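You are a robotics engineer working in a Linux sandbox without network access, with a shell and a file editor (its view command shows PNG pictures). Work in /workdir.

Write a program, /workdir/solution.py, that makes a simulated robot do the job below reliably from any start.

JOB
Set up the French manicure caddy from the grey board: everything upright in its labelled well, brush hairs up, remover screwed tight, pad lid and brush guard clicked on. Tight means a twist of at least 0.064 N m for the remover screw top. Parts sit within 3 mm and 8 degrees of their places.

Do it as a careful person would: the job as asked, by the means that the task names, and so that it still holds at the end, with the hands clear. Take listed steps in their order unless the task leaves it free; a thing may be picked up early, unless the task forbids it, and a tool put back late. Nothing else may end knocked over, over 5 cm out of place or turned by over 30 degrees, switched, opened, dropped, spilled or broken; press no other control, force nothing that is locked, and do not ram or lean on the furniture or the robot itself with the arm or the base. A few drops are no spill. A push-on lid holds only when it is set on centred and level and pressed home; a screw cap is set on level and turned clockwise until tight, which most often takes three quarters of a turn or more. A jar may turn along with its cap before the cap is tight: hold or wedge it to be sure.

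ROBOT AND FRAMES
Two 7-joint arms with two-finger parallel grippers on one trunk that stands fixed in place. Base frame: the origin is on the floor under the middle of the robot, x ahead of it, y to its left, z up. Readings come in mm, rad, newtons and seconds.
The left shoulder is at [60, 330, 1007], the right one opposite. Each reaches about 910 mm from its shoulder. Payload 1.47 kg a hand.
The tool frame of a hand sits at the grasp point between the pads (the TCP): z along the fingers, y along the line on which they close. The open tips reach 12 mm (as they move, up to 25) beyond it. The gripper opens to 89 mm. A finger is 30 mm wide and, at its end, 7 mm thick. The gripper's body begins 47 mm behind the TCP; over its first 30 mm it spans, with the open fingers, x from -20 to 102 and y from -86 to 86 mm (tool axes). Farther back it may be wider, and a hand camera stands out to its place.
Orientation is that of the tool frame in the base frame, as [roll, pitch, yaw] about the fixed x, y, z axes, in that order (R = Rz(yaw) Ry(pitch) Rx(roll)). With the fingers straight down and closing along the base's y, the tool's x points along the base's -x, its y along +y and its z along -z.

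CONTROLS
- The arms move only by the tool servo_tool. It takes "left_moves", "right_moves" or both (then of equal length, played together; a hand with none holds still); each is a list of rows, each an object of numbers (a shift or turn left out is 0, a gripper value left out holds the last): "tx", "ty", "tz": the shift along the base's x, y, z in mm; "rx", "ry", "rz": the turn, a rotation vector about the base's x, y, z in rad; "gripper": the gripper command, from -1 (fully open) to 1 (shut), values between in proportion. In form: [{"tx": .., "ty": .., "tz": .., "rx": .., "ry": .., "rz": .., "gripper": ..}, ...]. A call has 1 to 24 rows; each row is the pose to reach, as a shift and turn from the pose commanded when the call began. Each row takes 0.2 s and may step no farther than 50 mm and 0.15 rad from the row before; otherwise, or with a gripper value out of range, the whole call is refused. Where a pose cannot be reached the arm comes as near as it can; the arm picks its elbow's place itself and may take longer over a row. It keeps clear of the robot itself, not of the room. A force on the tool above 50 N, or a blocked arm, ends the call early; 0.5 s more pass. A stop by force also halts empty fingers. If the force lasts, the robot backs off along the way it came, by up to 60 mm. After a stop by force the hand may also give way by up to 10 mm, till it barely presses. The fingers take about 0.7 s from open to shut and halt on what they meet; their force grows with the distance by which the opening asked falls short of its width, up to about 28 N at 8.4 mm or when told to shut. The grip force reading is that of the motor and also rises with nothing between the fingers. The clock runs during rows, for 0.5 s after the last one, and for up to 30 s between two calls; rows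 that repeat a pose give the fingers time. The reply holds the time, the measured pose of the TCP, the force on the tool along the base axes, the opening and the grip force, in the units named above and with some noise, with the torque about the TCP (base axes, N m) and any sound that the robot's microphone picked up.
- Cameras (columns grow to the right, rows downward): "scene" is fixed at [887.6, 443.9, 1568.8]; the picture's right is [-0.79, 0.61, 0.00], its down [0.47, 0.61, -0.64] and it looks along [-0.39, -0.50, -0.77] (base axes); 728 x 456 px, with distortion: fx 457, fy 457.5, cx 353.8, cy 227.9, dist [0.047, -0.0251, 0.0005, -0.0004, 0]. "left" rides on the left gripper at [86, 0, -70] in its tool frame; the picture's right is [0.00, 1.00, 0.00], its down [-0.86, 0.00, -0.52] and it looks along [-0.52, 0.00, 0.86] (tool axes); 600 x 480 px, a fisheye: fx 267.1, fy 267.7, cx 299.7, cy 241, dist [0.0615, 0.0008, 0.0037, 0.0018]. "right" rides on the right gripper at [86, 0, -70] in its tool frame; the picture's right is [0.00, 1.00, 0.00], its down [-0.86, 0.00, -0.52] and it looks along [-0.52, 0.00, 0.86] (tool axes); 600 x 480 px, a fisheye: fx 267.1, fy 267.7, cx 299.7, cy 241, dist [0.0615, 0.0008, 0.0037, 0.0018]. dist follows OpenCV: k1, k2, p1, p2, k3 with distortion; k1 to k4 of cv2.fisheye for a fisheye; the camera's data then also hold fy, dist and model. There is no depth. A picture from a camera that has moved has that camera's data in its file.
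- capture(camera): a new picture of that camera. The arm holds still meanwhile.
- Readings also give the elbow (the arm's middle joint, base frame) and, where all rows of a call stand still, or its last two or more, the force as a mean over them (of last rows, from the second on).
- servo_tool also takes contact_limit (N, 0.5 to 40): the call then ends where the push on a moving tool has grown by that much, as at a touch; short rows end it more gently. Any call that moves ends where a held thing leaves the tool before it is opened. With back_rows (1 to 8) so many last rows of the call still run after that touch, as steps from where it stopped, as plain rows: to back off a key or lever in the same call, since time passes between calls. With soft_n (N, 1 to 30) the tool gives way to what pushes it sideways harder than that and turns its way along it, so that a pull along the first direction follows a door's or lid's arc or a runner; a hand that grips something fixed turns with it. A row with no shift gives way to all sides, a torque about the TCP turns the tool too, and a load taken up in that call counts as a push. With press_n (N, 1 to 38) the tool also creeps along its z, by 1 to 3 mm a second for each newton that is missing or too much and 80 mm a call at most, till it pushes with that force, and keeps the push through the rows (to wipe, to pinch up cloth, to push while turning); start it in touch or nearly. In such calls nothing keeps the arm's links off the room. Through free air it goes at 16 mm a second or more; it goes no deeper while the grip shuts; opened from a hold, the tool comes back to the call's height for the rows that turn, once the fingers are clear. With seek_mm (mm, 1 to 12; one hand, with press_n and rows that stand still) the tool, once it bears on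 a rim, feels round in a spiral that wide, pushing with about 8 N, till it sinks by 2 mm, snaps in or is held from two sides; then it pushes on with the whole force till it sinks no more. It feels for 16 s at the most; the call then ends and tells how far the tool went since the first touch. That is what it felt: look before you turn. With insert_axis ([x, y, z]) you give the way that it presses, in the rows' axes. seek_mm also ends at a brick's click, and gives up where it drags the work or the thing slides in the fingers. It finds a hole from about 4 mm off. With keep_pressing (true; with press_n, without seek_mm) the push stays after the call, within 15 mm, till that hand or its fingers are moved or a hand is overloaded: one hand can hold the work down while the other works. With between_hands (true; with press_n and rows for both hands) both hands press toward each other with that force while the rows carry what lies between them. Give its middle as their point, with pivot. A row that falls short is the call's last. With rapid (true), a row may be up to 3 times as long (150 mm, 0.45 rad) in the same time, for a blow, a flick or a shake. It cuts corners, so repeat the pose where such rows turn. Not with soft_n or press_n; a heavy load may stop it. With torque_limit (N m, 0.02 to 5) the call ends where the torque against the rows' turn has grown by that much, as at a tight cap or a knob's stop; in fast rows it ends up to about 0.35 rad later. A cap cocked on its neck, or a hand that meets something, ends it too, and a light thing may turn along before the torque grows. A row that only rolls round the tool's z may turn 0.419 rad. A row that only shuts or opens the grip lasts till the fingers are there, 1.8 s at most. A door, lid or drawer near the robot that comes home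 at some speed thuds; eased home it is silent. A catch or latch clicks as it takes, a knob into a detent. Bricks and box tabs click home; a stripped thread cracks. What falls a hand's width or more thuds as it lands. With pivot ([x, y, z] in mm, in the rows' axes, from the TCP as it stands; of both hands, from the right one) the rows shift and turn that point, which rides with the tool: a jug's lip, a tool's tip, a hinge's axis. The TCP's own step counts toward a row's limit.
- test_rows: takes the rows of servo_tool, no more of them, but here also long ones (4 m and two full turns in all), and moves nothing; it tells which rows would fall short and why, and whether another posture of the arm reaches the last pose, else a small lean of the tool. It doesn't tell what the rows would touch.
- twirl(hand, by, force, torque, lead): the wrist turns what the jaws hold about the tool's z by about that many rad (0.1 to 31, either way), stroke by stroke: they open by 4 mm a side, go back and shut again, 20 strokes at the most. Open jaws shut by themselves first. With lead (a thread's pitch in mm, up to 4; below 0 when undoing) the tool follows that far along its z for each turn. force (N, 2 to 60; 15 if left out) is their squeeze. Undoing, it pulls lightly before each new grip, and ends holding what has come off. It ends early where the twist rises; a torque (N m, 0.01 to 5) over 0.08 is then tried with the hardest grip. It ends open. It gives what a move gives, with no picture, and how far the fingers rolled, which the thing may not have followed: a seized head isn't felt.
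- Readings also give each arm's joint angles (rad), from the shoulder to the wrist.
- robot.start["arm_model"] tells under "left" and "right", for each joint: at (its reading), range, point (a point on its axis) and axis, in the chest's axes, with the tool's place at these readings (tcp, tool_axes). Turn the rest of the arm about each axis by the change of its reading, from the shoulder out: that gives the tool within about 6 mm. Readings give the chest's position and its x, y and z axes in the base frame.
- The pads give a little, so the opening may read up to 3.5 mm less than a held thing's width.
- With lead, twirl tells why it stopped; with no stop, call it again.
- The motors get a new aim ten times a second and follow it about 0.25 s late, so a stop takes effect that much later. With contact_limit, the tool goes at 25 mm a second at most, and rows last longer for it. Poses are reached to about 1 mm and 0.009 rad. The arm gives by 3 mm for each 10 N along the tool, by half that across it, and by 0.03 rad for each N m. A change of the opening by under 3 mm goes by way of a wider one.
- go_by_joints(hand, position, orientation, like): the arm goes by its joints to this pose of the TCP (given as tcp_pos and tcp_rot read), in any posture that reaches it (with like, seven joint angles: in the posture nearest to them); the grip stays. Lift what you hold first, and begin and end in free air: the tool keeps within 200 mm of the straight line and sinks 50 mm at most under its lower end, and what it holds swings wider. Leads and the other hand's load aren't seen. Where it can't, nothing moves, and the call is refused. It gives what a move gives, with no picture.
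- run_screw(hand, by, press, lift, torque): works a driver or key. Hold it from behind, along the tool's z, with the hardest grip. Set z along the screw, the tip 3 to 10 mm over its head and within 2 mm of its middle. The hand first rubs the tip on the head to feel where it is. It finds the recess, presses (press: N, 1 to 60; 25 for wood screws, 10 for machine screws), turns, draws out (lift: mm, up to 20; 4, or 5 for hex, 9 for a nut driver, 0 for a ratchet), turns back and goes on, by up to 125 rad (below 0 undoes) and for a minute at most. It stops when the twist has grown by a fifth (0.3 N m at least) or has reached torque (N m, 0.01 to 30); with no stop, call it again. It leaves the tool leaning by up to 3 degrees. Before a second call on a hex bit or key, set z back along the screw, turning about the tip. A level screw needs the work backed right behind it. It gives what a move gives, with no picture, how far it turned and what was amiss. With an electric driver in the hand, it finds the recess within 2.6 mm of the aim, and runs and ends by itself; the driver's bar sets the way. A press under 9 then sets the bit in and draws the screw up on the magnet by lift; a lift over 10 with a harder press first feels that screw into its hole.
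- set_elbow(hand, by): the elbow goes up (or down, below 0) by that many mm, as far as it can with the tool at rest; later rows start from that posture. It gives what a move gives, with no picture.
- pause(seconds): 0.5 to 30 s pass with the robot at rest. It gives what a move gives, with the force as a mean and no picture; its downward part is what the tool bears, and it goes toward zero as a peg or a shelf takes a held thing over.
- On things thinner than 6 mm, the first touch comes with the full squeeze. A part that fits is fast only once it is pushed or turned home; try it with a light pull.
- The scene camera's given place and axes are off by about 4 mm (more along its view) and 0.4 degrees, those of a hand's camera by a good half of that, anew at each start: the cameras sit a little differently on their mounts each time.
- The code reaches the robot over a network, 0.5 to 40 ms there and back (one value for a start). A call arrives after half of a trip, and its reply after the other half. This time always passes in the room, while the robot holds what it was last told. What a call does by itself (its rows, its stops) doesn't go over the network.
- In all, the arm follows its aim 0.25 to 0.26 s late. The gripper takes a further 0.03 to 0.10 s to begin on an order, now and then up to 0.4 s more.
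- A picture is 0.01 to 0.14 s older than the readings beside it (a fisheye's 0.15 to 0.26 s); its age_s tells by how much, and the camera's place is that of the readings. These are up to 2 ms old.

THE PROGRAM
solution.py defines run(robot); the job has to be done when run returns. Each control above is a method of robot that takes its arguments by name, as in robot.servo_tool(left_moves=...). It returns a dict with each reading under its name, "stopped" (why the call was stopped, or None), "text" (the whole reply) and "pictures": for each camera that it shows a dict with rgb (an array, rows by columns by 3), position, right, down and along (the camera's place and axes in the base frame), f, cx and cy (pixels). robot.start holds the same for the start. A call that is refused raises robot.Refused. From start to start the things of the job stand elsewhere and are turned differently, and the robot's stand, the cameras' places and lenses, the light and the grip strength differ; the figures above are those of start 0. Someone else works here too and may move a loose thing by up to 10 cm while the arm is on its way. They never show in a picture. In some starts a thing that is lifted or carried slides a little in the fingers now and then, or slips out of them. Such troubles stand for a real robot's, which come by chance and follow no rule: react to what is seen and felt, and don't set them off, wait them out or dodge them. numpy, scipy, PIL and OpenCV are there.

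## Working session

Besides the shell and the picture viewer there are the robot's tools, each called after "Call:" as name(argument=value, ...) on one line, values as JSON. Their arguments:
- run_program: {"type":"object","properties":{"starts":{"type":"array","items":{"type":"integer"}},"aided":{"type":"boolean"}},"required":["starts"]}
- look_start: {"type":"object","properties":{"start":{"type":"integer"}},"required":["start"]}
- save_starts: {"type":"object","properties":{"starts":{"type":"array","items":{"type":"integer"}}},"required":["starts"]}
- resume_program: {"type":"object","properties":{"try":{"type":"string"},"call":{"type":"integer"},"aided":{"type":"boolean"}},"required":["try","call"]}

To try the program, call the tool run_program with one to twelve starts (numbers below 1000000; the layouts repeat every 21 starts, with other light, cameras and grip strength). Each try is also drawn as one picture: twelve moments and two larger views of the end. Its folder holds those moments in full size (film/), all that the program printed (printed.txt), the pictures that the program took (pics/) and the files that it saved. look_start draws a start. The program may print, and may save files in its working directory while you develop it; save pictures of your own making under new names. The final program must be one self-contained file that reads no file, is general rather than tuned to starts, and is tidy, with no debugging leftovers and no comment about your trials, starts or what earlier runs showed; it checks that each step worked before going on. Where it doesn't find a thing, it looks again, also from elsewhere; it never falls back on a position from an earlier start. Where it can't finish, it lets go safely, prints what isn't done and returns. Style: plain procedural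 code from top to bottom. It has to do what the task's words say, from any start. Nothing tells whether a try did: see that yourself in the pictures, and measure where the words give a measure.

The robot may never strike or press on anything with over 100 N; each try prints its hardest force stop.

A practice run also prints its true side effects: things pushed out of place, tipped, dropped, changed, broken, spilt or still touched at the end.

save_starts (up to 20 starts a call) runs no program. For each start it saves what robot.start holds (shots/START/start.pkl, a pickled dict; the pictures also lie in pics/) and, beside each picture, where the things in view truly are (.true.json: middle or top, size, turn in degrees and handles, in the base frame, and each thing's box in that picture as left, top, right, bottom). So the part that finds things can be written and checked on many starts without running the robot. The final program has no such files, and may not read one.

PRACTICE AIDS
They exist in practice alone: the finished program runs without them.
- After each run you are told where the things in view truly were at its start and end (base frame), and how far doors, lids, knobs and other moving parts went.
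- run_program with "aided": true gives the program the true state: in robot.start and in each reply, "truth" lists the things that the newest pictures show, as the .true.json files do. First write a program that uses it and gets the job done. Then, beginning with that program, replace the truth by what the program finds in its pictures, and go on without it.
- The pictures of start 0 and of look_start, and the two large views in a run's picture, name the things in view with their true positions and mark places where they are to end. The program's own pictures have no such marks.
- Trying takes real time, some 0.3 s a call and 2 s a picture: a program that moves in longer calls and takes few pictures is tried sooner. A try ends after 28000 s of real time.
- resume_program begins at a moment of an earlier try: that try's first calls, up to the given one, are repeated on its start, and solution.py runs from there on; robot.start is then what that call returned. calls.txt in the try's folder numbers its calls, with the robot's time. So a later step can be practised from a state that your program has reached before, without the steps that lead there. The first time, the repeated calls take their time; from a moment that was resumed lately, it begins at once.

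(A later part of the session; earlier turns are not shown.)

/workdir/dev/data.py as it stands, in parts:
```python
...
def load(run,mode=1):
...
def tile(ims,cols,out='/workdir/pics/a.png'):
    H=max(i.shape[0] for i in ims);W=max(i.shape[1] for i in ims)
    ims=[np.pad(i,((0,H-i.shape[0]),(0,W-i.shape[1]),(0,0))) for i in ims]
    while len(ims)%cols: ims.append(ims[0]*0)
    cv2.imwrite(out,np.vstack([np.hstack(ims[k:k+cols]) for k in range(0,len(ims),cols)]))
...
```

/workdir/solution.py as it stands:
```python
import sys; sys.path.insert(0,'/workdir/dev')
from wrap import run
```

Call:
run_program(starts=[113,1017,1003,1016], aided=true)

```text
start 113: the program ran to its end; ended at 721 s after 518 calls; force stops 0; side effects: none; picture: runs/026_start113/film.png
truly, at the start (base frame, mm): new white polish middle [331.0, 295.0, 800.0], turned 63.0 degrees; new top coat middle [389.0, 417.0, 800.0], turned 14.0 degrees; new base coat middle [532.0, 467.0, 794.0], turned 8.0 degrees; new pink polish middle [547.0, 379.0, 800.0], turned -94.0 degrees; new remover middle [542.0, -301.0, 781.0], turned 2.0 degrees; dip cup middle [382.0, -85.0, 779.0], turned -47.0 degrees; pad tub middle [410.0, -241.0, 789.0], turned -4.0 degrees; filbert brush middle [370.0, 295.0, 781.0], turned 2.0 degrees; remover screw top middle [318.0, 229.0, 772.0], turned 96.0 degrees; pad tub lid middle [366.0, -156.0, 778.0], turned -165.0 degrees; brush guard middle [423.0, 285.0, 789.0], turned 127.0 degrees; caddy block middle [497.0, 100.0, 781.0], turned -90.0 degrees; grey work board middle [450.0, 100.0, 771.0], turned -90.0 degrees; clean-up brush middle [642.0, 6.0, 764.0], turned 58.0 degrees; practice nail with the white peg middle [645.0, 325.0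, 784.0], turned -90.0 degrees; practice nail with the black peg middle [645.0, 281.0, 784.0], turned -85.0 degrees
truly, at the end (base frame, mm): new white polish middle [540.0, 66.0, 814.0], turned 43.0 degrees; new top coat middle [540.0, 0.0, 814.0], turned -36.0 degrees; new base coat middle [539.0, 199.0, 814.0], turned -33.0 degrees; new pink polish middle [540.0, 133.0, 814.0], turned -124.0 degrees; new remover middle [471.0, 200.0, 829.0], turned -11.0 degrees; dip cup middle [471.0, 134.0, 800.0], turned -38.0 degrees; pad tub middle [473.0, 8.0, 806.0], turned -5.0 degrees; filbert brush middle [471.0, 75.0, 848.0], turned 25.0 degrees; remover screw top middle [471.0, 200.0, 873.0], turned 80.0 degrees; pad tub lid middle [473.0, 8.0, 836.0], turned -155.0 degrees; brush guard middle [471.0, 75.0, 912.0], turned 124.0 degrees; emery board middle [602.0, -330.0, 766.0], turned -89.0 degrees; practice nail with the green peg middle [645.0, 413.0, 784.0], turned -97.0 degrees; emery board middle [627.0, -333.0, 766.0], turned -91.0 degrees; practice nail with the blue peg middle [645.0, 369.0, 784.0], turned -93.0 degrees; right table drawer middle [493.0, -330.0, 660.0], slid to 0.0 (shut 0.0, open 300.0)
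truly, parts that move: right table drawer slides from 0 (shut) to 300 (open) mm: 0 at the start, 0 to 0 on the way, 0 at the end; clean-up brush bristles turns from -65 (shut) to 65 (open) degrees: 0 at the start, 0 to 0 on the way, 0 at the end; sanding bit turns from 0 (shut) to 360 (open) degrees: -0 at the start, -0 to -0 on the way, -0 at the end; electric nail file switch turns from -12 (shut) to 12 (open) degrees: -12 at the start, -12 to -12 on the way, -12 at the end
The caddy is set up.
real 1033 cpu 82 robot 721 mem 347

start 1017: the program ran to its end; ended at 785 s after 556 calls; force stops 0; side effects: none; picture: runs/026_start1017/film.png
truly, at the start (base frame, mm): new white polish middle [590.0, 424.0, 774.0], turned 139.0 degrees; new top coat middle [441.0, 119.0, 800.0], turned -115.0 degrees; new base coat middle [576.0, 323.0, 800.0], turned 149.0 degrees; new pink polish middle [554.0, 446.0, 794.0], turned -134.0 degrees; new remover middle [411.0, -63.0, 815.0], turned 107.0 degrees; dip cup middle [367.0, 212.0, 776.0], turned 92.0 degrees; pad tub middle [556.0, -144.0, 792.0], turned -23.0 degrees; filbert brush middle [419.0, 245.0, 781.0], turned 2.0 degrees; remover screw top middle [462.0, -132.0, 775.0], turned 43.0 degrees; pad tub lid middle [416.0, -253.0, 778.0], turned 74.0 degrees; brush guard middle [510.0, 231.0, 789.0], turned 65.0 degrees; grey work board middle [500.0, 50.0, 771.0], turned -90.0 degrees; caddy block middle [547.0, 50.0, 781.0], turned -90.0 degrees; practice nail with the white peg middle [695.0, 275.0, 784.0], turned -90.0 degrees; practice nail with the black peg middle [695.0, 231.0, 784.0], turned -85.0 degrees
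truly, at the end (base frame, mm): new white polish middle [591.0, 17.0, 814.0], turned -162.0 degrees; new top coat middle [590.0, -49.0, 814.0], turned -135.0 degrees; new base coat middle [590.0, 149.0, 814.0], turned 128.0 degrees; new pink polish middle [590.0, 84.0, 814.0], turned -164.0 degrees; new remover middle [521.0, 150.0, 829.0], turned 120.0 degrees; dip cup middle [522.0, 83.0, 800.0], turned 132.0 degrees; pad tub middle [524.0, -44.0, 806.0], turned -13.0 degrees; filbert brush middle [521.0, 25.0, 848.0], turned -10.0 degrees; remover screw top middle [521.0, 150.0, 873.0], turned 57.0 degrees; pad tub lid middle [524.0, -44.0, 836.0], turned 104.0 degrees; brush guard middle [521.0, 25.0, 912.0], turned 81.0 degrees; emery board middle [652.0, -380.0, 766.0], turned -89.0 degrees; emery board middle [677.0, -383.0, 766.0], turned -91.0 degrees; sanding bit middle [675.0, 505.0, 771.0], turned to -0.0 degrees (shut 0.0, open 360.0); practice nail with the green peg middle [695.0, 363.0, 784.0], turned -97.0 degrees
truly, parts that move: left table drawer slides from 0 (shut) to 300 (open) mm: 0 at the start, 0 to 0 on the way, 0 at the end; sanding bit turns from 0 (shut) to 360 (open) degrees: -0 at the start, -0 to -0 on the way, -0 at the end; right table drawer slides from 0 (shut) to 300 (open) mm: 0 at the start, 0 to 0 on the way, 0 at the end; clean-up brush bristles turns from -65 (shut) to 65 (open) degrees: 0 at the start, 0 to 0 on the way, 0 at the end; electric nail file switch turns from -12 (shut) to 12 (open) degrees: -12 at the start, -12 to -12 on the way, -12 at the end
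The caddy is set up.
real 1147 cpu 88 robot 785 mem 330

start 1003: the program ran to its end; ended at 777 s after 526 calls; force stops 0; side effects: none; picture: runs/026_start1003/film.png
truly, at the start (base frame, mm): new white polish middle [449.0, 433.0, 794.0], turned -23.0 degrees; new top coat middle [480.0, 232.0, 800.0], turned 136.0 degrees; new base coat middle [545.0, 434.0, 774.0], turned 173.0 degrees; new pink polish middle [467.0, 303.0, 800.0], turned -46.0 degrees; new remover middle [459.0, -157.0, 815.0], turned 75.0 degrees; dip cup middle [366.0, 221.0, 773.0], turned -104.0 degrees; pad tub middle [558.0, -329.0, 786.0], turned 176.0 degrees; filbert brush middle [420.0, 245.0, 781.0], turned 2.0 degrees; remover screw top middle [398.0, -70.0, 775.0], turned 54.0 degrees; pad tub lid middle [412.0, -334.0, 772.0], turned 103.0 degrees; brush guard middle [359.0, -133.0, 783.0], turned 4.0 degrees; grey work board middle [500.0, 50.0, 771.0], turned -90.0 degrees; caddy block middle [547.0, 50.0, 781.0], turned -90.0 degrees; practice nail with the gold peg middle [695.0, 187.0, 784.0], turned -85.0 degrees; practice nail with the black peg middle [695.0, 231.0, 784.0], turned -85.0 degrees; practice nail with the white peg middle [695.0, 275.0, 784.0], turned -90.0 degrees
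truly, at the end (base frame, mm): new white polish middle [590.0, 16.0, 814.0], turned -62.0 degrees; new top coat middle [590.0, -50.0, 814.0], turned 106.0 degrees; new base coat middle [591.0, 149.0, 814.0], turned 88.0 degrees; new pink polish middle [591.0, 83.0, 814.0], turned -66.0 degrees; new remover middle [522.0, 150.0, 829.0], turned 99.0 degrees; dip cup middle [521.0, 83.0, 800.0], turned -134.0 degrees; pad tub middle [524.0, -43.0, 806.0], turned -154.0 degrees; filbert brush middle [521.0, 25.0, 848.0], turned -11.0 degrees; remover screw top middle [522.0, 150.0, 873.0], turned 78.0 degrees; pad tub lid middle [524.0, -43.0, 836.0], turned 143.0 degrees; brush guard middle [521.0, 25.0, 912.0], turned 16.0 degrees; emery board middle [652.0, -380.0, 766.0], turned -89.0 degrees; emery board middle [677.0, -383.0, 766.0], turned -91.0 degrees; sanding bit middle [675.0, 505.0, 771.0], turned to -0.0 degrees (shut 0.0, open 360.0); practice nail with the green peg middle [695.0, 363.0, 784.0], turned -97.0 degrees
truly, parts that move: left table drawer slides from 0 (shut) to 300 (open) mm: 0 at the start, 0 to 0 on the way, 0 at the end; sanding bit turns from 0 (shut) to 360 (open) degrees: -0 at the start, -0 to -0 on the way, -0 at the end; right table drawer slides from 0 (shut) to 300 (open) mm: 0 at the start, 0 to 0 on the way, 0 at the end; clean-up brush bristles turns from -65 (shut) to 65 (open) degrees: 0 at the start, 0 to 0 on the way, 0 at the end; electric nail file switch turns from -12 (shut) to 12 (open) degrees: -12 at the start, -12 to -12 on the way, -12 at the end
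The caddy is set up.
real 1114 cpu 73 robot 776 mem 338

start 1016: the program ran to its end; ended at 706 s after 507 calls; force stops 0; side effects: none; picture: runs/026_start1016/film.png
truly, at the start (base frame, mm): new white polish middle [331.0, 295.0, 800.0], turned 63.0 degrees; new top coat middle [389.0, 417.0, 800.0], turned 14.0 degrees; new base coat middle [532.0, 467.0, 794.0], turned 8.0 degrees; new pink polish middle [547.0, 379.0, 800.0], turned -94.0 degrees; new remover middle [542.0, -301.0, 781.0], turned 2.0 degrees; dip cup middle [382.0, -85.0, 779.0], turned -47.0 degrees; pad tub middle [410.0, -241.0, 789.0], turned -4.0 degrees; filbert brush middle [370.0, 295.0, 781.0], turned 2.0 degrees; remover screw top middle [318.0, 229.0, 772.0], turned 96.0 degrees; pad tub lid middle [366.0, -156.0, 778.0], turned -165.0 degrees; brush guard middle [423.0, 285.0, 789.0], turned 127.0 degrees; practice nail with the green peg middle [645.0, 413.0, 784.0], turned -97.0 degrees; sanding bit middle [625.0, 555.0, 771.0], turned to -0.0 degrees (shut 0.0, open 360.0); practice nail with the blue peg middle [645.0, 369.0, 784.0], turned -93.0 degrees; caddy block middle [497.0, 100.0, 781.0], turned -90.0 degrees; practice nail with the white peg middle [645.0, 325.0, 784.0], turned -90.0 degrees
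truly, at the end (base frame, mm): new white polish middle [540.0, 67.0, 814.0], turned 33.0 degrees; new top coat middle [539.0, 1.0, 814.0], turned -19.0 degrees; new base coat middle [540.0, 199.0, 814.0], turned -32.0 degrees; new pink polish middle [541.0, 132.0, 814.0], turned -124.0 degrees; new remover middle [471.0, 200.0, 829.0], turned 6.0 degrees; dip cup middle [472.0, 133.0, 800.0], turned -36.0 degrees; pad tub middle [474.0, 7.0, 806.0], turned -6.0 degrees; filbert brush middle [471.0, 75.0, 848.0], turned -13.0 degrees; remover screw top middle [471.0, 200.0, 873.0], turned 105.0 degrees; pad tub lid middle [474.0, 7.0, 836.0], turned -154.0 degrees; brush guard middle [471.0, 76.0, 912.0], turned 117.0 degrees; emery board middle [602.0, -330.0, 766.0], turned -89.0 degrees; practice nail with the green peg middle [645.0, 413.0, 784.0], turned -97.0 degrees; practice nail with the blue peg middle [645.0, 369.0, 784.0], turned -93.0 degrees; emery board middle [627.0, -333.0, 766.0], turned -91.0 degrees; practice nail with the white peg middle [645.0, 325.0, 784.0], turned -90.0 degrees
truly, parts that move: sanding bit turns from 0 (shut) to 360 (open) degrees: -0 at the start, -0 to -0 on the way, -0 at the end; clean-up brush bristles turns from -65 (shut) to 65 (open) degrees: 0 at the start, 0 to 0 on the way, 0 at the end; electric nail file switch turns from -12 (shut) to 12 (open) degrees: -12 at the start, -12 to -12 on the way, -12 at the end
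The caddy is set up.
real 1026 cpu 81 robot 706 mem 335
```

```bash
cd /workdir; cp prog.py solution.py; for r in runs/026_*; do echo == $r; grep -h "Trouble\|Error\|no longer\|free spot" $r/log.txt | cut -c1-200; grep "examine" $r/log.txt | awk '{for(i=1;i<=NF;i++) if($i=="moved"){v=$(i-1)}; if(v<0.62) print}' | cut -c1-100; done; grep -n "dip cup" -A22 runs/026_start113/log.txt | grep -A24 "next_plan dip" | cut -c1-220 | head -50; sed -n 425,440p runs/024_start113/calls.txt
```

```text
== runs/026_start1003
== runs/026_start1016
    examine remover 0.42 moved [ 1.7 -0.8 -0.5] tilt 2.3
    examine remover 0.60 moved [ 1.  -0.6 -1.1] tilt 0.4
== runs/026_start1017
white polish: left hand, to a free spot
    examine pink polish 0.58 moved [0.2 1.  0.3] tilt 0.7
    examine white polish 0.57 moved [ 0.  -0.1  0.1] tilt 0.5
== runs/026_start113
    examine brush guard 0.59 moved [ 1.3  0.5 -0.1] tilt 1.3
    examine white polish 0.61 moved [-0.3 -0.3  0.4] tilt 0.8
277:    next_plan dip cup right home cost 0.0 pitch 0 w50 pick [382.31 -85.49 804.37   0.7   -0.02   0.02] put [471.11 132.9  826.43   0.87   0.     0.  ] cpu 46
278:dip cup: right hand, to its place
279-#222 t316 r carry_out>pick_up>travel n9 p[381.4, -83.8, 912.1] F[0.0, 0.2, 0.4] Mz-0.01 w50.2   q [-0.14 -0.19  0.76  2.35  0.19  0.95  0.9 ]
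280-#223 t316 r carry_out>pick_up>look n1 p[381.6, -83.9, 912.4] F[-0.8, -0.9, -0.2] Mz0.01 w50.2   q [-0.14 -0.19  0.76  2.35  0.2   0.95  0.9 ]
281-#224 capture right carry_out>pick_up>look>capture
282-    examine pad lid 1.02 moved [0.  0.3 0.2] tilt 0.7
283-    examine pad tub 1.01 moved [-0.3 -0.1  0.1] tilt 2.3
284:    examine dip cup 1.11 moved [-0.   0.2  0.7] tilt 0.5
285-#225 t319 r carry_out>pick_up>travel n9 p[381.9, -86.3, 909.7] F[0.3, -0.2, -0.1] Mz0.00 w50.2   q [-0.01 -0.17  0.63  2.36  0.15  0.94 -0.17]
286-#226 t320 r carry_out>pick_up>look n1 p[382.1, -86.2, 909.4] F[-0.1, 0.5, 0.0] Mz-0.02 w50.2   q [-0.01 -0.17  0.63  2.36  0.15  0.94 -0.17]
287-#227 capture right carry_out>pick_up>look>capture
288-    examine pad lid 1.08 moved [ 0.3 -0.1  0.3] tilt 0.9
289:    examine dip cup 1.04 moved [ 0.2 -0.5  0.5] tilt 1.0
290:    examine dip cup 1.07 moved [ 0.3 -0.1  1.4] tilt 0.8
291-#228 t321 r carry_out>pick_up>move n3 p[381.2, -85.3, 848.9] F[-0.2, 0.1, 0.3] Mz0.01 w50.2   q [-0.01 -0.03  0.66  2.44  0.04  0.74 -0.07]
292-#229 t323 r carry_out>pick_up>creep>move n6 p[382.2, -86.2, 827.1] F[0.0, 0.1, 1.0] Mz-0.01 w50.2 {'contact_limit': 5}  q [-0.01  0.03  0.66  2.46 -0.04  0.66 -0.02]
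293-#230 t325 r carry_out>pick_up>creep>move n6 p[382.1, -85.1, 804.9] F[0.6, 0.0, 0.5] Mz-0.01 w50.2 {'contact_limit': 5}  q [-0.    0.1   0.65  2.48 -0.11  0.58  0.03]
294-#231 t326 r carry_out>pick_up>set_opening n1 p[382.0, -85.2, 804.9] F[-0.7, 0.1, 0.5] Mz0.01 w30.2   q [-0.    0.1   0.65  2.48 -0.11  0.58  0.03]
295-    in_hand [ 0.11 -0.   38.53] [ 0.  0. -1.]
296-#232 t327 r carry_out>put_home>carry_over>move n3 p[381.5, -85.6, 817.0] F[0.7, -0.5, 0.2] Mz0.04 w30.2   q [-0.01  0.06  0.66  2.48 -0.06  0.62 -0.  ]
297-#233 t330 r carry_out>put_home>carry_over>travel n13 p[471.2, 132.1, 857.1] F[-0.2, -0.5, -0.1] Mz0.01 w30.2   q [ 0.38  0.7   0.62  1.5  -0.44  1.08  0.23]
298-#235 t333 l carry_out>put_home>carry_over>watch>travel n10 p[367.8, 206.6, 922.8] F[0.3, -0.9, 0.1] Mz-0.01 w20.2   q [ 0.87 -0.93 -1.09  2.94  0.37  0.55  0.14]
299-#236 t334 l carry_out>put_home>carry_over>watch>move n3 p[366.3, 206.1, 869.3] F[0.0, 0.7, 0.0] Mz0.05 w20.2   q [ 1.05 -0.88 -1.34  2.96  0.4   0.39 -0.05]
300-    watch True [365.25 207.04 870.25   0.52   0.26  -0.97]
301-#237 t335 r carry_out>put_home>fit_in>move n1 p[469.8, 132.5, 851.0] F[0.0, 0.3, 1.0] Mz-0.02 w30.2 {'contact_limit': 5}  q [ 0.38  0.7   0.61  1.51 -0.44  1.06  0.23]
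425 547.0 s servo_tool
426 550.5 s servo_tool
427 550.8 s test_rows
428 554.2 s servo_tool
429 555.4 s servo_tool
430 556.1 s servo_tool
431 556.9 s servo_tool
432 556.9 s capture
433 557.0 s capture
434 558.3 s servo_tool
435 559.1 s servo_tool
436 559.8 s servo_tool
437 560.5 s servo_tool
438 561.3 s servo_tool
439 562.0 s servo_tool
440 563.6 s servo_tool
```

```bash
cd /workdir; cat > dev/t40.py <<'E'
from offline import *
run='/workdir/runs/024_start113'; P=run+'/pics/'
tile([cv2.imread(P+f+'.png') for f in ('425_right','428_right','439_right','455_right','460_right','463_right')],3,'/tmp/a.png')
E
OMP_NUM_THREADS=1 python3 dev/t40.py; python3 - <<'E'
import json
for f in ('425_right','428_right','460_right','463_right'):
    print(json.load(open('/workdir/runs/024_start113/pics/'+f+'.json'))['position'])
E
```

```text
[456.9, -116.5, 985.3]
[446.6, -30.0, 980.1]
[434.8, -19.3, 981.6]
[511.7, -62.8, 980.8]
```

View /tmp/a.png

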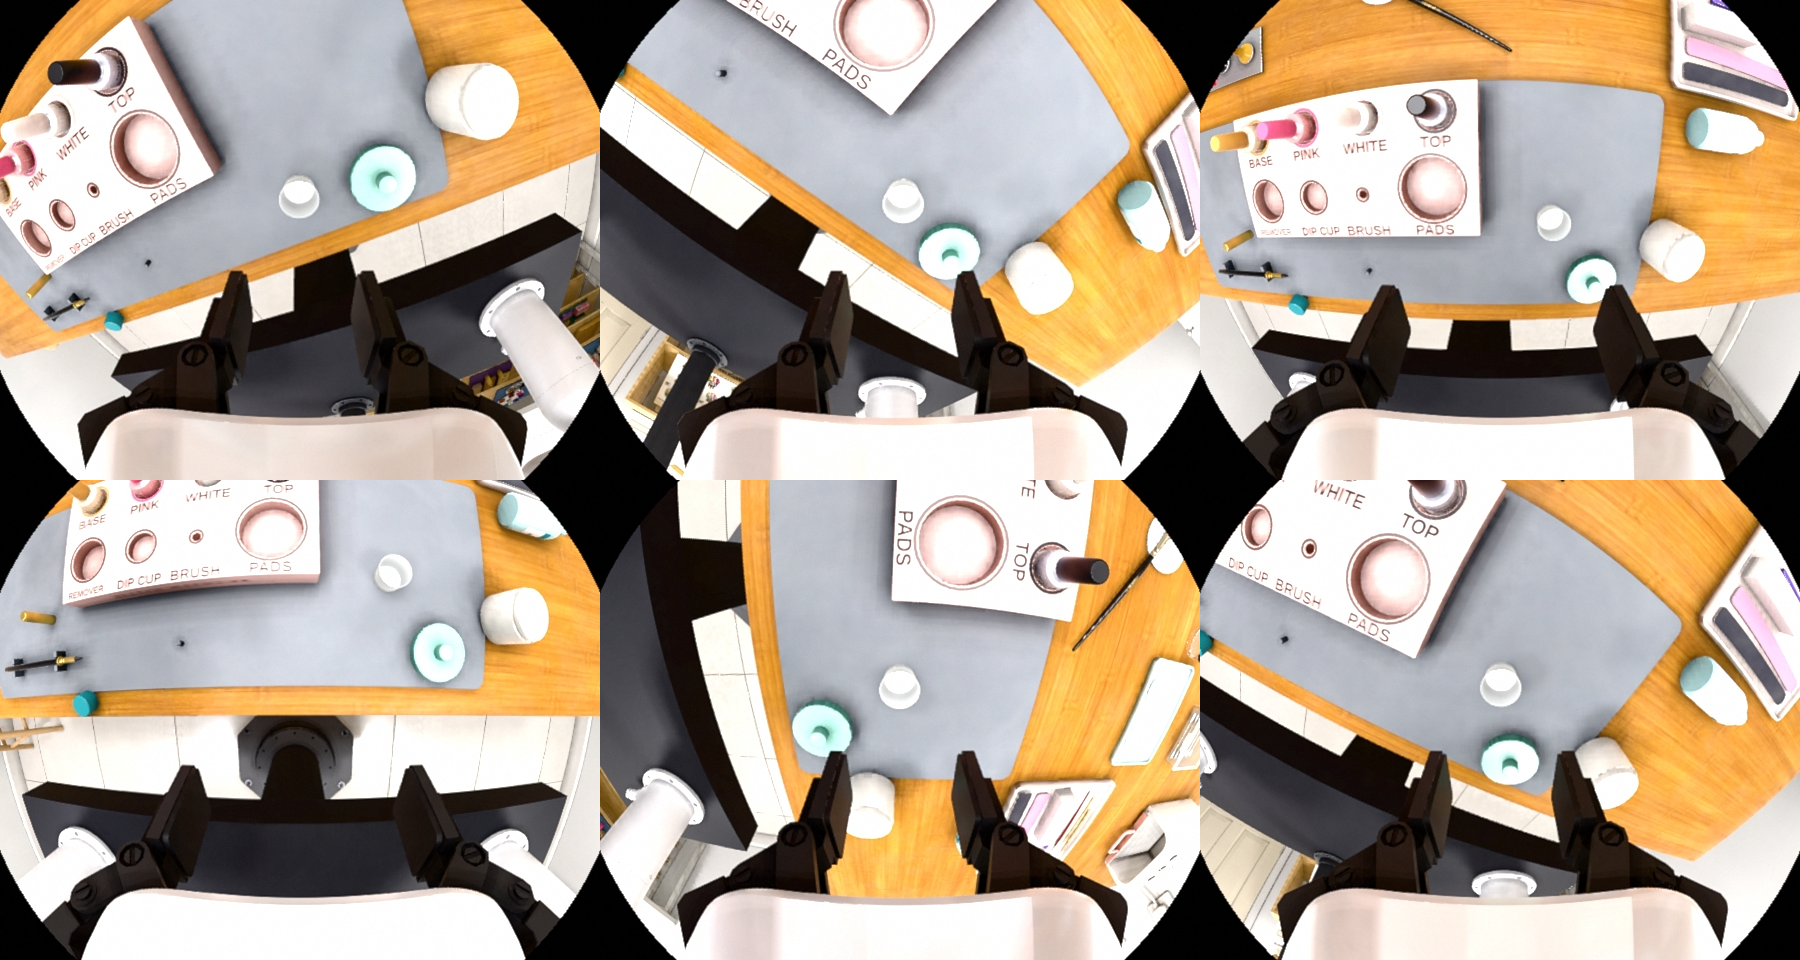

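```bash
cd /workdir; cmp prog.py solution.py && head -3 solution.py && grep -c "" solution.py; grep -n "open(\|import " solution.py
```

```text
"""Sets up the French manicure caddy with two arms and their hand cameras.

Lengths are in mm, angles in rad. Every part is a solid of revolution; its place is
1869
6:from contextlib import contextmanager
7:from functools import cache
8:from itertools import product
9:from types import SimpleNamespace
11:import cv2
12:import numpy as np
13:from scipy import ndimage
14:from scipy.spatial import cKDTree
15:from scipy.spatial.transform import Rotation
```

Call:
run_program(starts=[119,120,121,122,123,124,125,126])

```text
start 119: the program ran to its end; ended at 806 s after 560 calls; force stops 0; side effects: none; picture: runs/027_start119/film.png
truly, at the start (base frame, mm): new white polish middle [696.0, 225.0, 800.0], turned -17.0 degrees; new top coat middle [540.0, 309.0, 794.0], turned 14.0 degrees; new base coat middle [566.0, 210.0, 800.0], turned -116.0 degrees; new pink polish middle [640.0, 318.0, 794.0], turned -80.0 degrees; new remover middle [514.0, -347.0, 815.0], turned 39.0 degrees; dip cup middle [472.0, -191.0, 776.0], turned -33.0 degrees; pad tub middle [634.0, -258.0, 792.0], turned -123.0 degrees; filbert brush middle [520.0, 145.0, 781.0], turned 2.0 degrees; remover screw top middle [490.0, -28.0, 775.0], turned -137.0 degrees; pad tub lid middle [540.0, -240.0, 778.0], turned -90.0 degrees; brush guard middle [542.0, -13.0, 789.0], turned 26.0 degrees; grey work board middle [600.0, -50.0, 771.0], turned -90.0 degrees; caddy block middle [647.0, -50.0, 781.0], turned -90.0 degrees
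truly, at the end (base frame, mm): new white polish middle [691.0, -84.0, 814.0], turned -41.0 degrees; new top coat middle [691.0, -149.0, 814.0], turned -26.0 degrees; new base coat middle [691.0, 49.0, 814.0], turned -117.0 degrees; new pink polish middle [691.0, -18.0, 814.0], turned -108.0 degrees; new remover middle [622.0, 50.0, 829.0], turned 45.0 degrees; dip cup middle [621.0, -17.0, 800.0], turned 18.0 degrees; pad tub middle [624.0, -143.0, 806.0], turned -105.0 degrees; filbert brush middle [621.0, -75.0, 848.0], turned 27.0 degrees; remover screw top middle [622.0, 50.0, 873.0], turned -161.0 degrees; pad tub lid middle [624.0, -143.0, 836.0], turned -59.0 degrees; brush guard middle [621.0, -75.0, 912.0], turned 54.0 degrees
truly, parts that move: clean-up brush bristles turns from -65 (shut) to 65 (open) degrees: 0 at the start, 0 to 0 on the way, 0 at the end; sanding bit turns from 0 (shut) to 360 (open) degrees: -0 at the start, -0 to -0 on the way, -0 at the end; electric nail file switch turns from -12 (shut) to 12 (open) degrees: -12 at the start, -12 to -12 on the way, -12 at the end
base coat: left hand, to its place
Trouble: the left arm was stopped: stopped in row 10 (left hand): the held thing left the tool; the commanded pose is now the measured one
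base coat: left hand, to its place
pink polish: left hand, to its place
white polish: left hand, to its place
top coat: left hand, to its place
remover: right hand, to its place
dip cup: right hand, to its place
pad tub: right hand, to its place
brush: right hand, to its place
screw top: left hand, to its place
pad lid: right hand, to its place
brush guard: right hand, to its place
The caddy is set up.

start 120: the program ran to its end; ended at 760 s after 551 calls; force stops 0; side effects: none; picture: runs/027_start120/film.png
truly, at the start (base frame, mm): new white polish middle [629.0, 409.0, 794.0], turned -153.0 degrees; new top coat middle [572.0, 251.0, 800.0], turned 10.0 degrees; new base coat middle [569.0, 412.0, 794.0], turned 159.0 degrees; new pink polish middle [632.0, 293.0, 800.0], turned -6.0 degrees; new remover middle [608.0, -226.0, 815.0], turned -50.0 degrees; dip cup middle [452.0, 140.0, 779.0], turned 2.0 degrees; pad tub middle [599.0, -353.0, 786.0], turned -91.0 degrees; filbert brush middle [469.0, 245.0, 781.0], turned 2.0 degrees; remover screw top middle [493.0, -50.0, 775.0], turned -45.0 degrees; pad tub lid middle [466.0, -132.0, 778.0], turned 147.0 degrees; brush guard middle [542.0, -134.0, 789.0], turned 7.0 degrees; grey work board middle [550.0, 50.0, 771.0], turned -90.0 degrees; caddy block middle [597.0, 50.0, 781.0], turned -90.0 degrees; practice nail with the gold peg middle [745.0, 187.0, 784.0], turned -85.0 degrees; practice nail with the black peg middle [745.0, 231.0, 784.0], turned -85.0 degrees; clean-up brush middle [742.0, -44.0, 764.0], turned 58.0 degrees
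truly, at the end (base frame, mm): new white polish middle [641.0, 17.0, 814.0], turned 137.0 degrees; new top coat middle [641.0, -49.0, 814.0], turned -12.0 degrees; new base coat middle [640.0, 148.0, 814.0], turned 129.0 degrees; new pink polish middle [640.0, 83.0, 814.0], turned -26.0 degrees; new remover middle [571.0, 150.0, 829.0], turned -28.0 degrees; dip cup middle [571.0, 83.0, 800.0], turned 3.0 degrees; pad tub middle [574.0, -43.0, 806.0], turned -60.0 degrees; filbert brush middle [571.0, 25.0, 848.0], turned 33.0 degrees; remover screw top middle [571.0, 150.0, 873.0], turned -63.0 degrees; pad tub lid middle [574.0, -43.0, 836.0], turned 171.0 degrees; brush guard middle [571.0, 25.0, 912.0], turned 10.0 degrees
truly, parts that move: right table drawer slides from 0 (shut) to 300 (open) mm: 0 at the start, 0 to 0 on the way, 0 at the end; clean-up brush bristles turns from -65 (shut) to 65 (open) degrees: 0 at the start, 0 to 0 on the way, 0 at the end; sanding bit turns from 0 (shut) to 360 (open) degrees: -0 at the start, -0 to -0 on the way, -0 at the end; electric nail file switch turns from -12 (shut) to 12 (open) degrees: -12 at the start, -12 to -12 on the way, -12 at the end
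base coat: left hand, to its place
pink polish: left hand, to its place
white polish: left hand, to its place
top coat: left hand, to its place
remover: right hand, to its place
dip cup: right hand, to its place
pad tub: right hand, to its place
brush: right hand, to its place
screw top: left hand, to its place
pad lid: left hand, to its place
Trouble: the fingers did not hold the pad lid
pad lid: right hand, to its place
brush guard: right hand, to its place
The caddy is set up.

start 121: the program ran to its end; ended at 803 s after 556 calls; force stops 0; side effects: none; picture: runs/027_start121/film.png
truly, at the start (base frame, mm): new white polish middle [449.0, 434.0, 794.0], turned -23.0 degrees; new top coat middle [480.0, 232.0, 800.0], turned 136.0 degrees; new base coat middle [545.0, 435.0, 774.0], turned 173.0 degrees; new pink polish middle [467.0, 303.0, 800.0], turned -46.0 degrees; new remover middle [459.0, -157.0, 815.0], turned 75.0 degrees; dip cup middle [366.0, 221.0, 773.0], turned -104.0 degrees; pad tub middle [558.0, -329.0, 786.0], turned 176.0 degrees; filbert brush middle [419.0, 245.0, 781.0], turned 2.0 degrees; remover screw top middle [398.0, -70.0, 775.0], turned 54.0 degrees; pad tub lid middle [412.0, -333.0, 772.0], turned 103.0 degrees; brush guard middle [359.0, -133.0, 783.0], turned 4.0 degrees; caddy block middle [547.0, 50.0, 781.0], turned -90.0 degrees; grey work board middle [500.0, 50.0, 771.0], turned -90.0 degrees; practice nail with the gold peg middle [695.0, 187.0, 784.0], turned -85.0 degrees; practice nail with the black peg middle [695.0, 231.0, 784.0], turned -85.0 degrees; practice nail with the white peg middle [695.0, 275.0, 784.0], turned -90.0 degrees
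truly, at the end (base frame, mm): new white polish middle [590.0, 17.0, 814.0], turned 68.0 degrees; new top coat middle [590.0, -48.0, 814.0], turned 106.0 degrees; new base coat middle [590.0, 148.0, 814.0], turned 88.0 degrees; new pink polish middle [591.0, 83.0, 814.0], turned -66.0 degrees; new remover middle [520.0, 150.0, 829.0], turned 78.0 degrees; dip cup middle [521.0, 83.0, 800.0], turned -134.0 degrees; pad tub middle [523.0, -44.0, 806.0], turned -155.0 degrees; filbert brush middle [521.0, 25.0, 848.0], turned -11.0 degrees; remover screw top middle [520.0, 150.0, 873.0], turned 56.0 degrees; pad tub lid middle [523.0, -44.0, 836.0], turned 141.0 degrees; brush guard middle [521.0, 25.0, 912.0], turned 36.0 degrees; emery board middle [652.0, -380.0, 766.0], turned -89.0 degrees; emery board middle [677.0, -383.0, 766.0], turned -91.0 degrees; sanding bit middle [675.0, 505.0, 771.0], turned to -0.0 degrees (shut 0.0, open 360.0); practice nail with the green peg middle [695.0, 363.0, 784.0], turned -97.0 degrees
truly, parts that move: left table drawer slides from 0 (shut) to 300 (open) mm: 0 at the start, 0 to 0 on the way, 0 at the end; sanding bit turns from 0 (shut) to 360 (open) degrees: -0 at the start, -0 to -0 on the way, -0 at the end; right table drawer slides from 0 (shut) to 300 (open) mm: 0 at the start, 0 to 0 on the way, 0 at the end; clean-up brush bristles turns from -65 (shut) to 65 (open) degrees: 0 at the start, 0 to 0 on the way, 0 at the end; electric nail file switch turns from -12 (shut) to 12 (open) degrees: -12 at the start, -12 to -12 on the way, -12 at the end
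Trouble: go_by_joints was refused: it found no way there; nothing moved
pink polish: left hand, to its place
white polish: left hand, to its place
Trouble: the left arm was stopped: stopped in row 10 (left hand): the held thing left the tool; the commanded pose is now the measured one
top coat: left hand, to its place
base coat: left hand, to its place
white polish: left hand, to its place
remover: left hand, to its place
dip cup: left hand, to its place
pad tub: right hand, to its place
brush: left hand, to its place
screw top: left hand, to its place
pad lid: right hand, to its place
brush guard: left hand, to its place
The caddy is set up.

start 122: the program ran to its end; ended at 751 s after 510 calls; force stops 0; side effects: none; picture: runs/027_start122/film.png
truly, at the start (base frame, mm): new white polish middle [671.0, 270.0, 800.0], turned 129.0 degrees; new top coat middle [532.0, -66.0, 800.0], turned 8.0 degrees; new base coat middle [533.0, 434.0, 794.0], turned 92.0 degrees; new pink polish middle [524.0, 93.0, 800.0], turned -97.0 degrees; new remover middle [687.0, -215.0, 815.0], turned 178.0 degrees; dip cup middle [466.0, -98.0, 773.0], turned -8.0 degrees; pad tub middle [602.0, -316.0, 786.0], turned -33.0 degrees; filbert brush middle [520.0, 245.0, 781.0], turned 2.0 degrees; remover screw top middle [498.0, 38.0, 775.0], turned -88.0 degrees; pad tub lid middle [540.0, -140.0, 778.0], turned -90.0 degrees; brush guard middle [529.0, -337.0, 783.0], turned -147.0 degrees; grey work board middle [600.0, 50.0, 771.0], turned -90.0 degrees; caddy block middle [647.0, 50.0, 781.0], turned -90.0 degrees
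truly, at the end (base frame, mm): new white polish middle [691.0, 16.0, 814.0], turned 109.0 degrees; new top coat middle [691.0, -50.0, 814.0], turned -2.0 degrees; new base coat middle [690.0, 148.0, 814.0], turned 59.0 degrees; new pink polish middle [691.0, 83.0, 814.0], turned -88.0 degrees; new remover middle [621.0, 150.0, 829.0], turned -166.0 degrees; dip cup middle [621.0, 83.0, 800.0], turned -10.0 degrees; pad tub middle [623.0, -42.0, 806.0], turned 10.0 degrees; filbert brush middle [621.0, 25.0, 848.0], turned -31.0 degrees; remover screw top middle [621.0, 150.0, 873.0], turned -142.0 degrees; pad tub lid middle [623.0, -42.0, 836.0], turned -70.0 degrees; brush guard middle [621.0, 25.0, 912.0], turned -119.0 degrees
truly, parts that move: clean-up brush bristles turns from -65 (shut) to 65 (open) degrees: 0 at the start, 0 to 0 on the way, 0 at the end; sanding bit turns from 0 (shut) to 360 (open) degrees: -0 at the start, -0 to -0 on the way, -0 at the end; electric nail file switch turns from -12 (shut) to 12 (open) degrees: -12 at the start, -12 to -12 on the way, -12 at the end
base coat: left hand, to its place
pink polish: left hand, to its place
white polish: left hand, to its place
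top coat: right hand, to its place
remover: right hand, to its place
dip cup: left hand, to its place
pad tub: right hand, to its place
brush: left hand, to its place
screw top: left hand, to its place
pad lid: right hand, to its place
brush guard: right hand, to its place
The caddy is set up.

start 123: the program ran to its end; ended at 750 s after 510 calls; force stops 0; side effects: none; picture: runs/027_start123/film.png
truly, at the start (base frame, mm): new white polish middle [571.0, 86.0, 800.0], turned 84.0 degrees; new top coat middle [462.0, 279.0, 774.0], turned -1.0 degrees; new base coat middle [509.0, 127.0, 800.0], turned 20.0 degrees; new pink polish middle [365.0, 63.0, 794.0], turned -50.0 degrees; new remover middle [439.0, -381.0, 815.0], turned -164.0 degrees; dip cup middle [519.0, 278.0, 773.0], turned -107.0 degrees; pad tub middle [422.0, -495.0, 786.0], turned -70.0 degrees; filbert brush middle [419.0, 95.0, 781.0], turned 2.0 degrees; remover screw top middle [388.0, -95.0, 775.0], turned 141.0 degrees; pad tub lid middle [418.0, -304.0, 778.0], turned -165.0 degrees; brush guard middle [414.0, -206.0, 789.0], turned -150.0 degrees; grey work board middle [500.0, -100.0, 771.0], turned -90.0 degrees; caddy block middle [547.0, -100.0, 781.0], turned -90.0 degrees; practice nail with the gold peg middle [695.0, 37.0, 784.0], turned -85.0 degrees; practice nail with the black peg middle [695.0, 81.0, 784.0], turned -85.0 degrees; emery board middle [652.0, -530.0, 766.0], turned -89.0 degrees
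truly, at the end (base frame, mm): new white polish middle [590.0, -132.0, 814.0], turned 64.0 degrees; new top coat middle [590.0, -199.0, 814.0], turned -47.0 degrees; new base coat middle [591.0, -1.0, 814.0], turned 4.0 degrees; new pink polish middle [591.0, -67.0, 814.0], turned -70.0 degrees; new remover middle [521.0, 0.0, 829.0], turned -123.0 degrees; dip cup middle [521.0, -67.0, 800.0], turned -148.0 degrees; pad tub middle [524.0, -193.0, 806.0], turned -20.0 degrees; filbert brush middle [522.0, -125.0, 849.0], turned -25.0 degrees; remover screw top middle [521.0, 0.0, 873.0], turned 153.0 degrees; pad tub lid middle [524.0, -193.0, 836.0], turned -128.0 degrees; brush guard middle [522.0, -125.0, 912.0], turned -140.0 degrees; electric nail file switch middle [675.0, 465.0, 785.0], turned to -12.0 degrees (shut -12.0, open 12.0); emery board middle [652.0, -530.0, 766.0], turned -89.0 degrees; electric nail file middle [675.0, 434.0, 771.0], turned -90.0 degrees; sanding bit middle [675.0, 355.0, 771.0], turned to -0.0 degrees (shut 0.0, open 360.0); emery board middle [677.0, -533.0, 766.0], turned -91.0 degrees
truly, parts that move: sanding bit turns from 0 (shut) to 360 (open) degrees: -0 at the start, -0 to -0 on the way, -0 at the end; left table drawer slides from 0 (shut) to 300 (open) mm: 0 at the start, 0 to 0 on the way, 0 at the end; electric nail file switch turns from -12 (shut) to 12 (open) degrees: -12 at the start, -12 to -12 on the way, -12 at the end; clean-up brush bristles turns from -65 (shut) to 65 (open) degrees: 0 at the start, 0 to 0 on the way, 0 at the end
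base coat: right hand, to its place
pink polish: right hand, to its place
white polish: right hand, to its place
top coat: left hand, to its place
remover: right hand, to its place
dip cup: left hand, to its place
pad tub: right hand, to its place
brush: left hand, to its place
screw top: right hand, to its place
pad lid: right hand, to its place
brush guard: right hand, to its place
The caddy is set up.

start 124: the program ran to its end; ended at 723 s after 525 calls; force stops 0; side effects: none; picture: runs/027_start124/film.png
truly, at the start (base frame, mm): new white polish middle [384.0, 312.0, 800.0], turned -159.0 degrees; new top coat middle [458.0, 287.0, 800.0], turned -163.0 degrees; new base coat middle [516.0, 257.0, 800.0], turned 128.0 degrees; new pink polish middle [456.0, 368.0, 794.0], turned 44.0 degrees; new remover middle [520.0, -179.0, 815.0], turned -106.0 degrees; dip cup middle [320.0, 200.0, 776.0], turned -171.0 degrees; pad tub middle [517.0, -341.0, 789.0], turned -176.0 degrees; filbert brush middle [370.0, 195.0, 781.0], turned 2.0 degrees; remover screw top middle [351.0, -248.0, 775.0], turned -180.0 degrees; pad tub lid middle [361.0, -134.0, 778.0], turned 18.0 degrees; brush guard middle [308.0, 102.0, 783.0], turned -153.0 degrees; caddy block middle [497.0, 0.0, 781.0], turned -90.0 degrees; grey work board middle [450.0, 0.0, 771.0], turned -90.0 degrees; practice nail with the white peg middle [645.0, 225.0, 784.0], turned -90.0 degrees; practice nail with the black peg middle [645.0, 181.0, 784.0], turned -85.0 degrees; practice nail with the blue peg middle [645.0, 269.0, 784.0], turned -93.0 degrees
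truly, at the end (base frame, mm): new white polish middle [540.0, -34.0, 814.0], turned 161.0 degrees; new top coat middle [540.0, -100.0, 814.0], turned 167.0 degrees; new base coat middle [540.0, 99.0, 814.0], turned 108.0 degrees; new pink polish middle [540.0, 33.0, 814.0], turned 5.0 degrees; new remover middle [471.0, 100.0, 829.0], turned -75.0 degrees; dip cup middle [471.0, 33.0, 800.0], turned -131.0 degrees; pad tub middle [472.0, -93.0, 806.0], turned -106.0 degrees; filbert brush middle [471.0, -26.0, 849.0], turned -11.0 degrees; remover screw top middle [471.0, 100.0, 873.0], turned -149.0 degrees; pad tub lid middle [472.0, -93.0, 836.0], turned 29.0 degrees; brush guard middle [471.0, -27.0, 912.0], turned -153.0 degrees; emery board middle [602.0, -430.0, 766.0], turned -89.0 degrees; sanding bit middle [625.0, 455.0, 771.0], turned to -0.0 degrees (shut 0.0, open 360.0); emery board middle [627.0, -433.0, 766.0], turned -91.0 degrees; electric nail file switch middle [625.0, 565.0, 785.0], turned to -12.0 degrees (shut -12.0, open 12.0); electric nail file middle [625.0, 534.0, 771.0], turned -90.0 degrees
truly, parts that move: left table drawer slides from 0 (shut) to 300 (open) mm: 0 at the start, 0 to 0 on the way, 0 at the end; electric nail file switch turns from -12 (shut) to 12 (open) degrees: -12 at the start, -12 to -12 on the way, -12 at the end; right table drawer slides from 0 (shut) to 300 (open) mm: 0 at the start, 0 to 0 on the way, 0 at the end; sanding bit turns from 0 (shut) to 360 (open) degrees: -0 at the start, -0 to -0 on the way, -0 at the end; clean-up brush bristles turns from -65 (shut) to 65 (open) degrees: 0 at the start, 0 to 0 on the way, 0 at the end
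base coat: left hand, to its place
pink polish: left hand, to its place
white polish: left hand, to its place
top coat: left hand, to its place
remover: right hand, to its place
dip cup: right hand, to its place
pad tub: right hand, to its place
brush: left hand, to its place
screw top: right hand, to its place
pad lid: left hand, to its place
brush guard: left hand, to its place
The caddy is set up.

start 125: the program ran to its end; ended at 763 s after 540 calls; force stops 0; side effects: none; picture: runs/027_start125/film.png
truly, at the start (base frame, mm): new white polish middle [418.0, 475.0, 775.0], turned -8.0 degrees; new top coat middle [642.0, 414.0, 800.0], turned 98.0 degrees; new base coat middle [522.0, 306.0, 800.0], turned -104.0 degrees; new pink polish middle [606.0, 319.0, 800.0], turned -145.0 degrees; new remover middle [633.0, -169.0, 815.0], turned 88.0 degrees; dip cup middle [470.0, 77.0, 779.0], turned 7.0 degrees; pad tub middle [469.0, -228.0, 791.0], turned -138.0 degrees; filbert brush middle [469.0, 295.0, 781.0], turned 2.0 degrees; remover screw top middle [591.0, -272.0, 769.0], turned -9.0 degrees; pad tub lid middle [524.0, -87.0, 778.0], turned 119.0 degrees; brush guard middle [461.0, -117.0, 789.0], turned -42.0 degrees; grey work board middle [550.0, 100.0, 771.0], turned -90.0 degrees; caddy block middle [597.0, 100.0, 781.0], turned -90.0 degrees
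truly, at the end (base frame, mm): new white polish middle [640.0, 67.0, 814.0], turned -83.0 degrees; new top coat middle [641.0, 1.0, 814.0], turned 57.0 degrees; new base coat middle [640.0, 199.0, 814.0], turned -115.0 degrees; new pink polish middle [640.0, 133.0, 814.0], turned -162.0 degrees; new remover middle [571.0, 200.0, 829.0], turned 104.0 degrees; dip cup middle [571.0, 133.0, 800.0], turned -14.0 degrees; pad tub middle [574.0, 7.0, 806.0], turned -167.0 degrees; filbert brush middle [571.0, 75.0, 849.0], turned 13.0 degrees; remover screw top middle [571.0, 200.0, 873.0], turned 42.0 degrees; pad tub lid middle [574.0, 7.0, 836.0], turned 128.0 degrees; brush guard middle [572.0, 74.0, 912.0], turned -10.0 degrees
truly, parts that move: clean-up brush bristles turns from -65 (shut) to 65 (open) degrees: 0 at the start, 0 to 0 on the way, 0 at the end; sanding bit turns from 0 (shut) to 360 (open) degrees: -0 at the start, -0 to -0 on the way, -0 at the end; electric nail file switch turns from -12 (shut) to 12 (open) degrees: -12 at the start, -12 to -12 on the way, -12 at the end
base coat: left hand, to its place
pink polish: left hand, to its place
top coat: left hand, to its place
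white polish: left hand, to its place
remover: right hand, to its place
dip cup: left hand, to its place
pad tub: right hand, to its place
brush: left hand, to its place
screw top: right hand, to a free spot
screw top: left hand, to its place
pad lid: left hand, to its place
brush guard: left hand, to its place
The caddy is set up.

start 126: the program ran to its end; ended at 757 s after 514 calls; force stops 0; side effects: none; picture: runs/027_start126/film.png
truly, at the start (base frame, mm): new white polish middle [690.0, 203.0, 800.0], turned -123.0 degrees; new top coat middle [606.0, 250.0, 794.0], turned -9.0 degrees; new base coat middle [686.0, 280.0, 794.0], turned -71.0 degrees; new pink polish middle [596.0, 78.0, 800.0], turned -43.0 degrees; new remover middle [641.0, -278.0, 815.0], turned 103.0 degrees; dip cup middle [543.0, 275.0, 773.0], turned 31.0 degrees; pad tub middle [660.0, -432.0, 790.0], turned -23.0 degrees; filbert brush middle [519.0, 95.0, 781.0], turned 2.0 degrees; remover screw top middle [548.0, -226.0, 775.0], turned -17.0 degrees; pad tub lid middle [498.0, -35.0, 778.0], turned -176.0 degrees; brush guard middle [551.0, 89.0, 789.0], turned 72.0 degrees; caddy block middle [647.0, -100.0, 781.0], turned -90.0 degrees; grey work board middle [600.0, -100.0, 771.0], turned -90.0 degrees; clean-up brush middle [792.0, -194.0, 764.0], turned 58.0 degrees; emery board middle [752.0, -530.0, 766.0], turned -89.0 degrees; buffer block middle [808.0, -485.0, 776.0], turned -88.0 degrees
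truly, at the end (base frame, mm): new white polish middle [690.0, -133.0, 814.0], turned -153.0 degrees; new top coat middle [691.0, -200.0, 814.0], turned -39.0 degrees; new base coat middle [691.0, 0.0, 814.0], turned -102.0 degrees; new pink polish middle [690.0, -66.0, 814.0], turned -54.0 degrees; new remover middle [621.0, 1.0, 829.0], turned 113.0 degrees; dip cup middle [622.0, -67.0, 800.0], turned -9.0 degrees; pad tub middle [624.0, -194.0, 806.0], turned 56.0 degrees; filbert brush middle [622.0, -125.0, 849.0], turned 6.0 degrees; remover screw top middle [621.0, 1.0, 873.0], turned -8.0 degrees; pad tub lid middle [624.0, -194.0, 836.0], turned -175.0 degrees; brush guard middle [623.0, -124.0, 912.0], turned 45.0 degrees
truly, parts that move: clean-up brush bristles turns from -65 (shut) to 65 (open) degrees: 0 at the start, 0 to 0 on the way, 0 at the end; sanding bit turns from 0 (shut) to 360 (open) degrees: -0 at the start, -0 to -0 on the way, -0 at the end; electric nail file switch turns from -12 (shut) to 12 (open) degrees: -12 at the start, -12 to -12 on the way, -12 at the end
base coat: left hand, to its place
pink polish: right hand, to its place
white polish: left hand, to its place
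top coat: right hand, to its place
remover: right hand, to its place
dip cup: left hand, to its place
pad tub: right hand, to its place
brush: right hand, to its place
screw top: right hand, to its place
pad lid: right hand, to its place
brush guard: right hand, to its place
The caddy is set up.
```

```bash
cd /workdir; cmp prog.py solution.py && cmp solution.py runs/027_start126/solution.py && echo same; ls runs | tail -9
```

```text
same
026_start113
027_start119
027_start120
027_start121
027_start122
027_start123
027_start124
027_start125
027_start126
```

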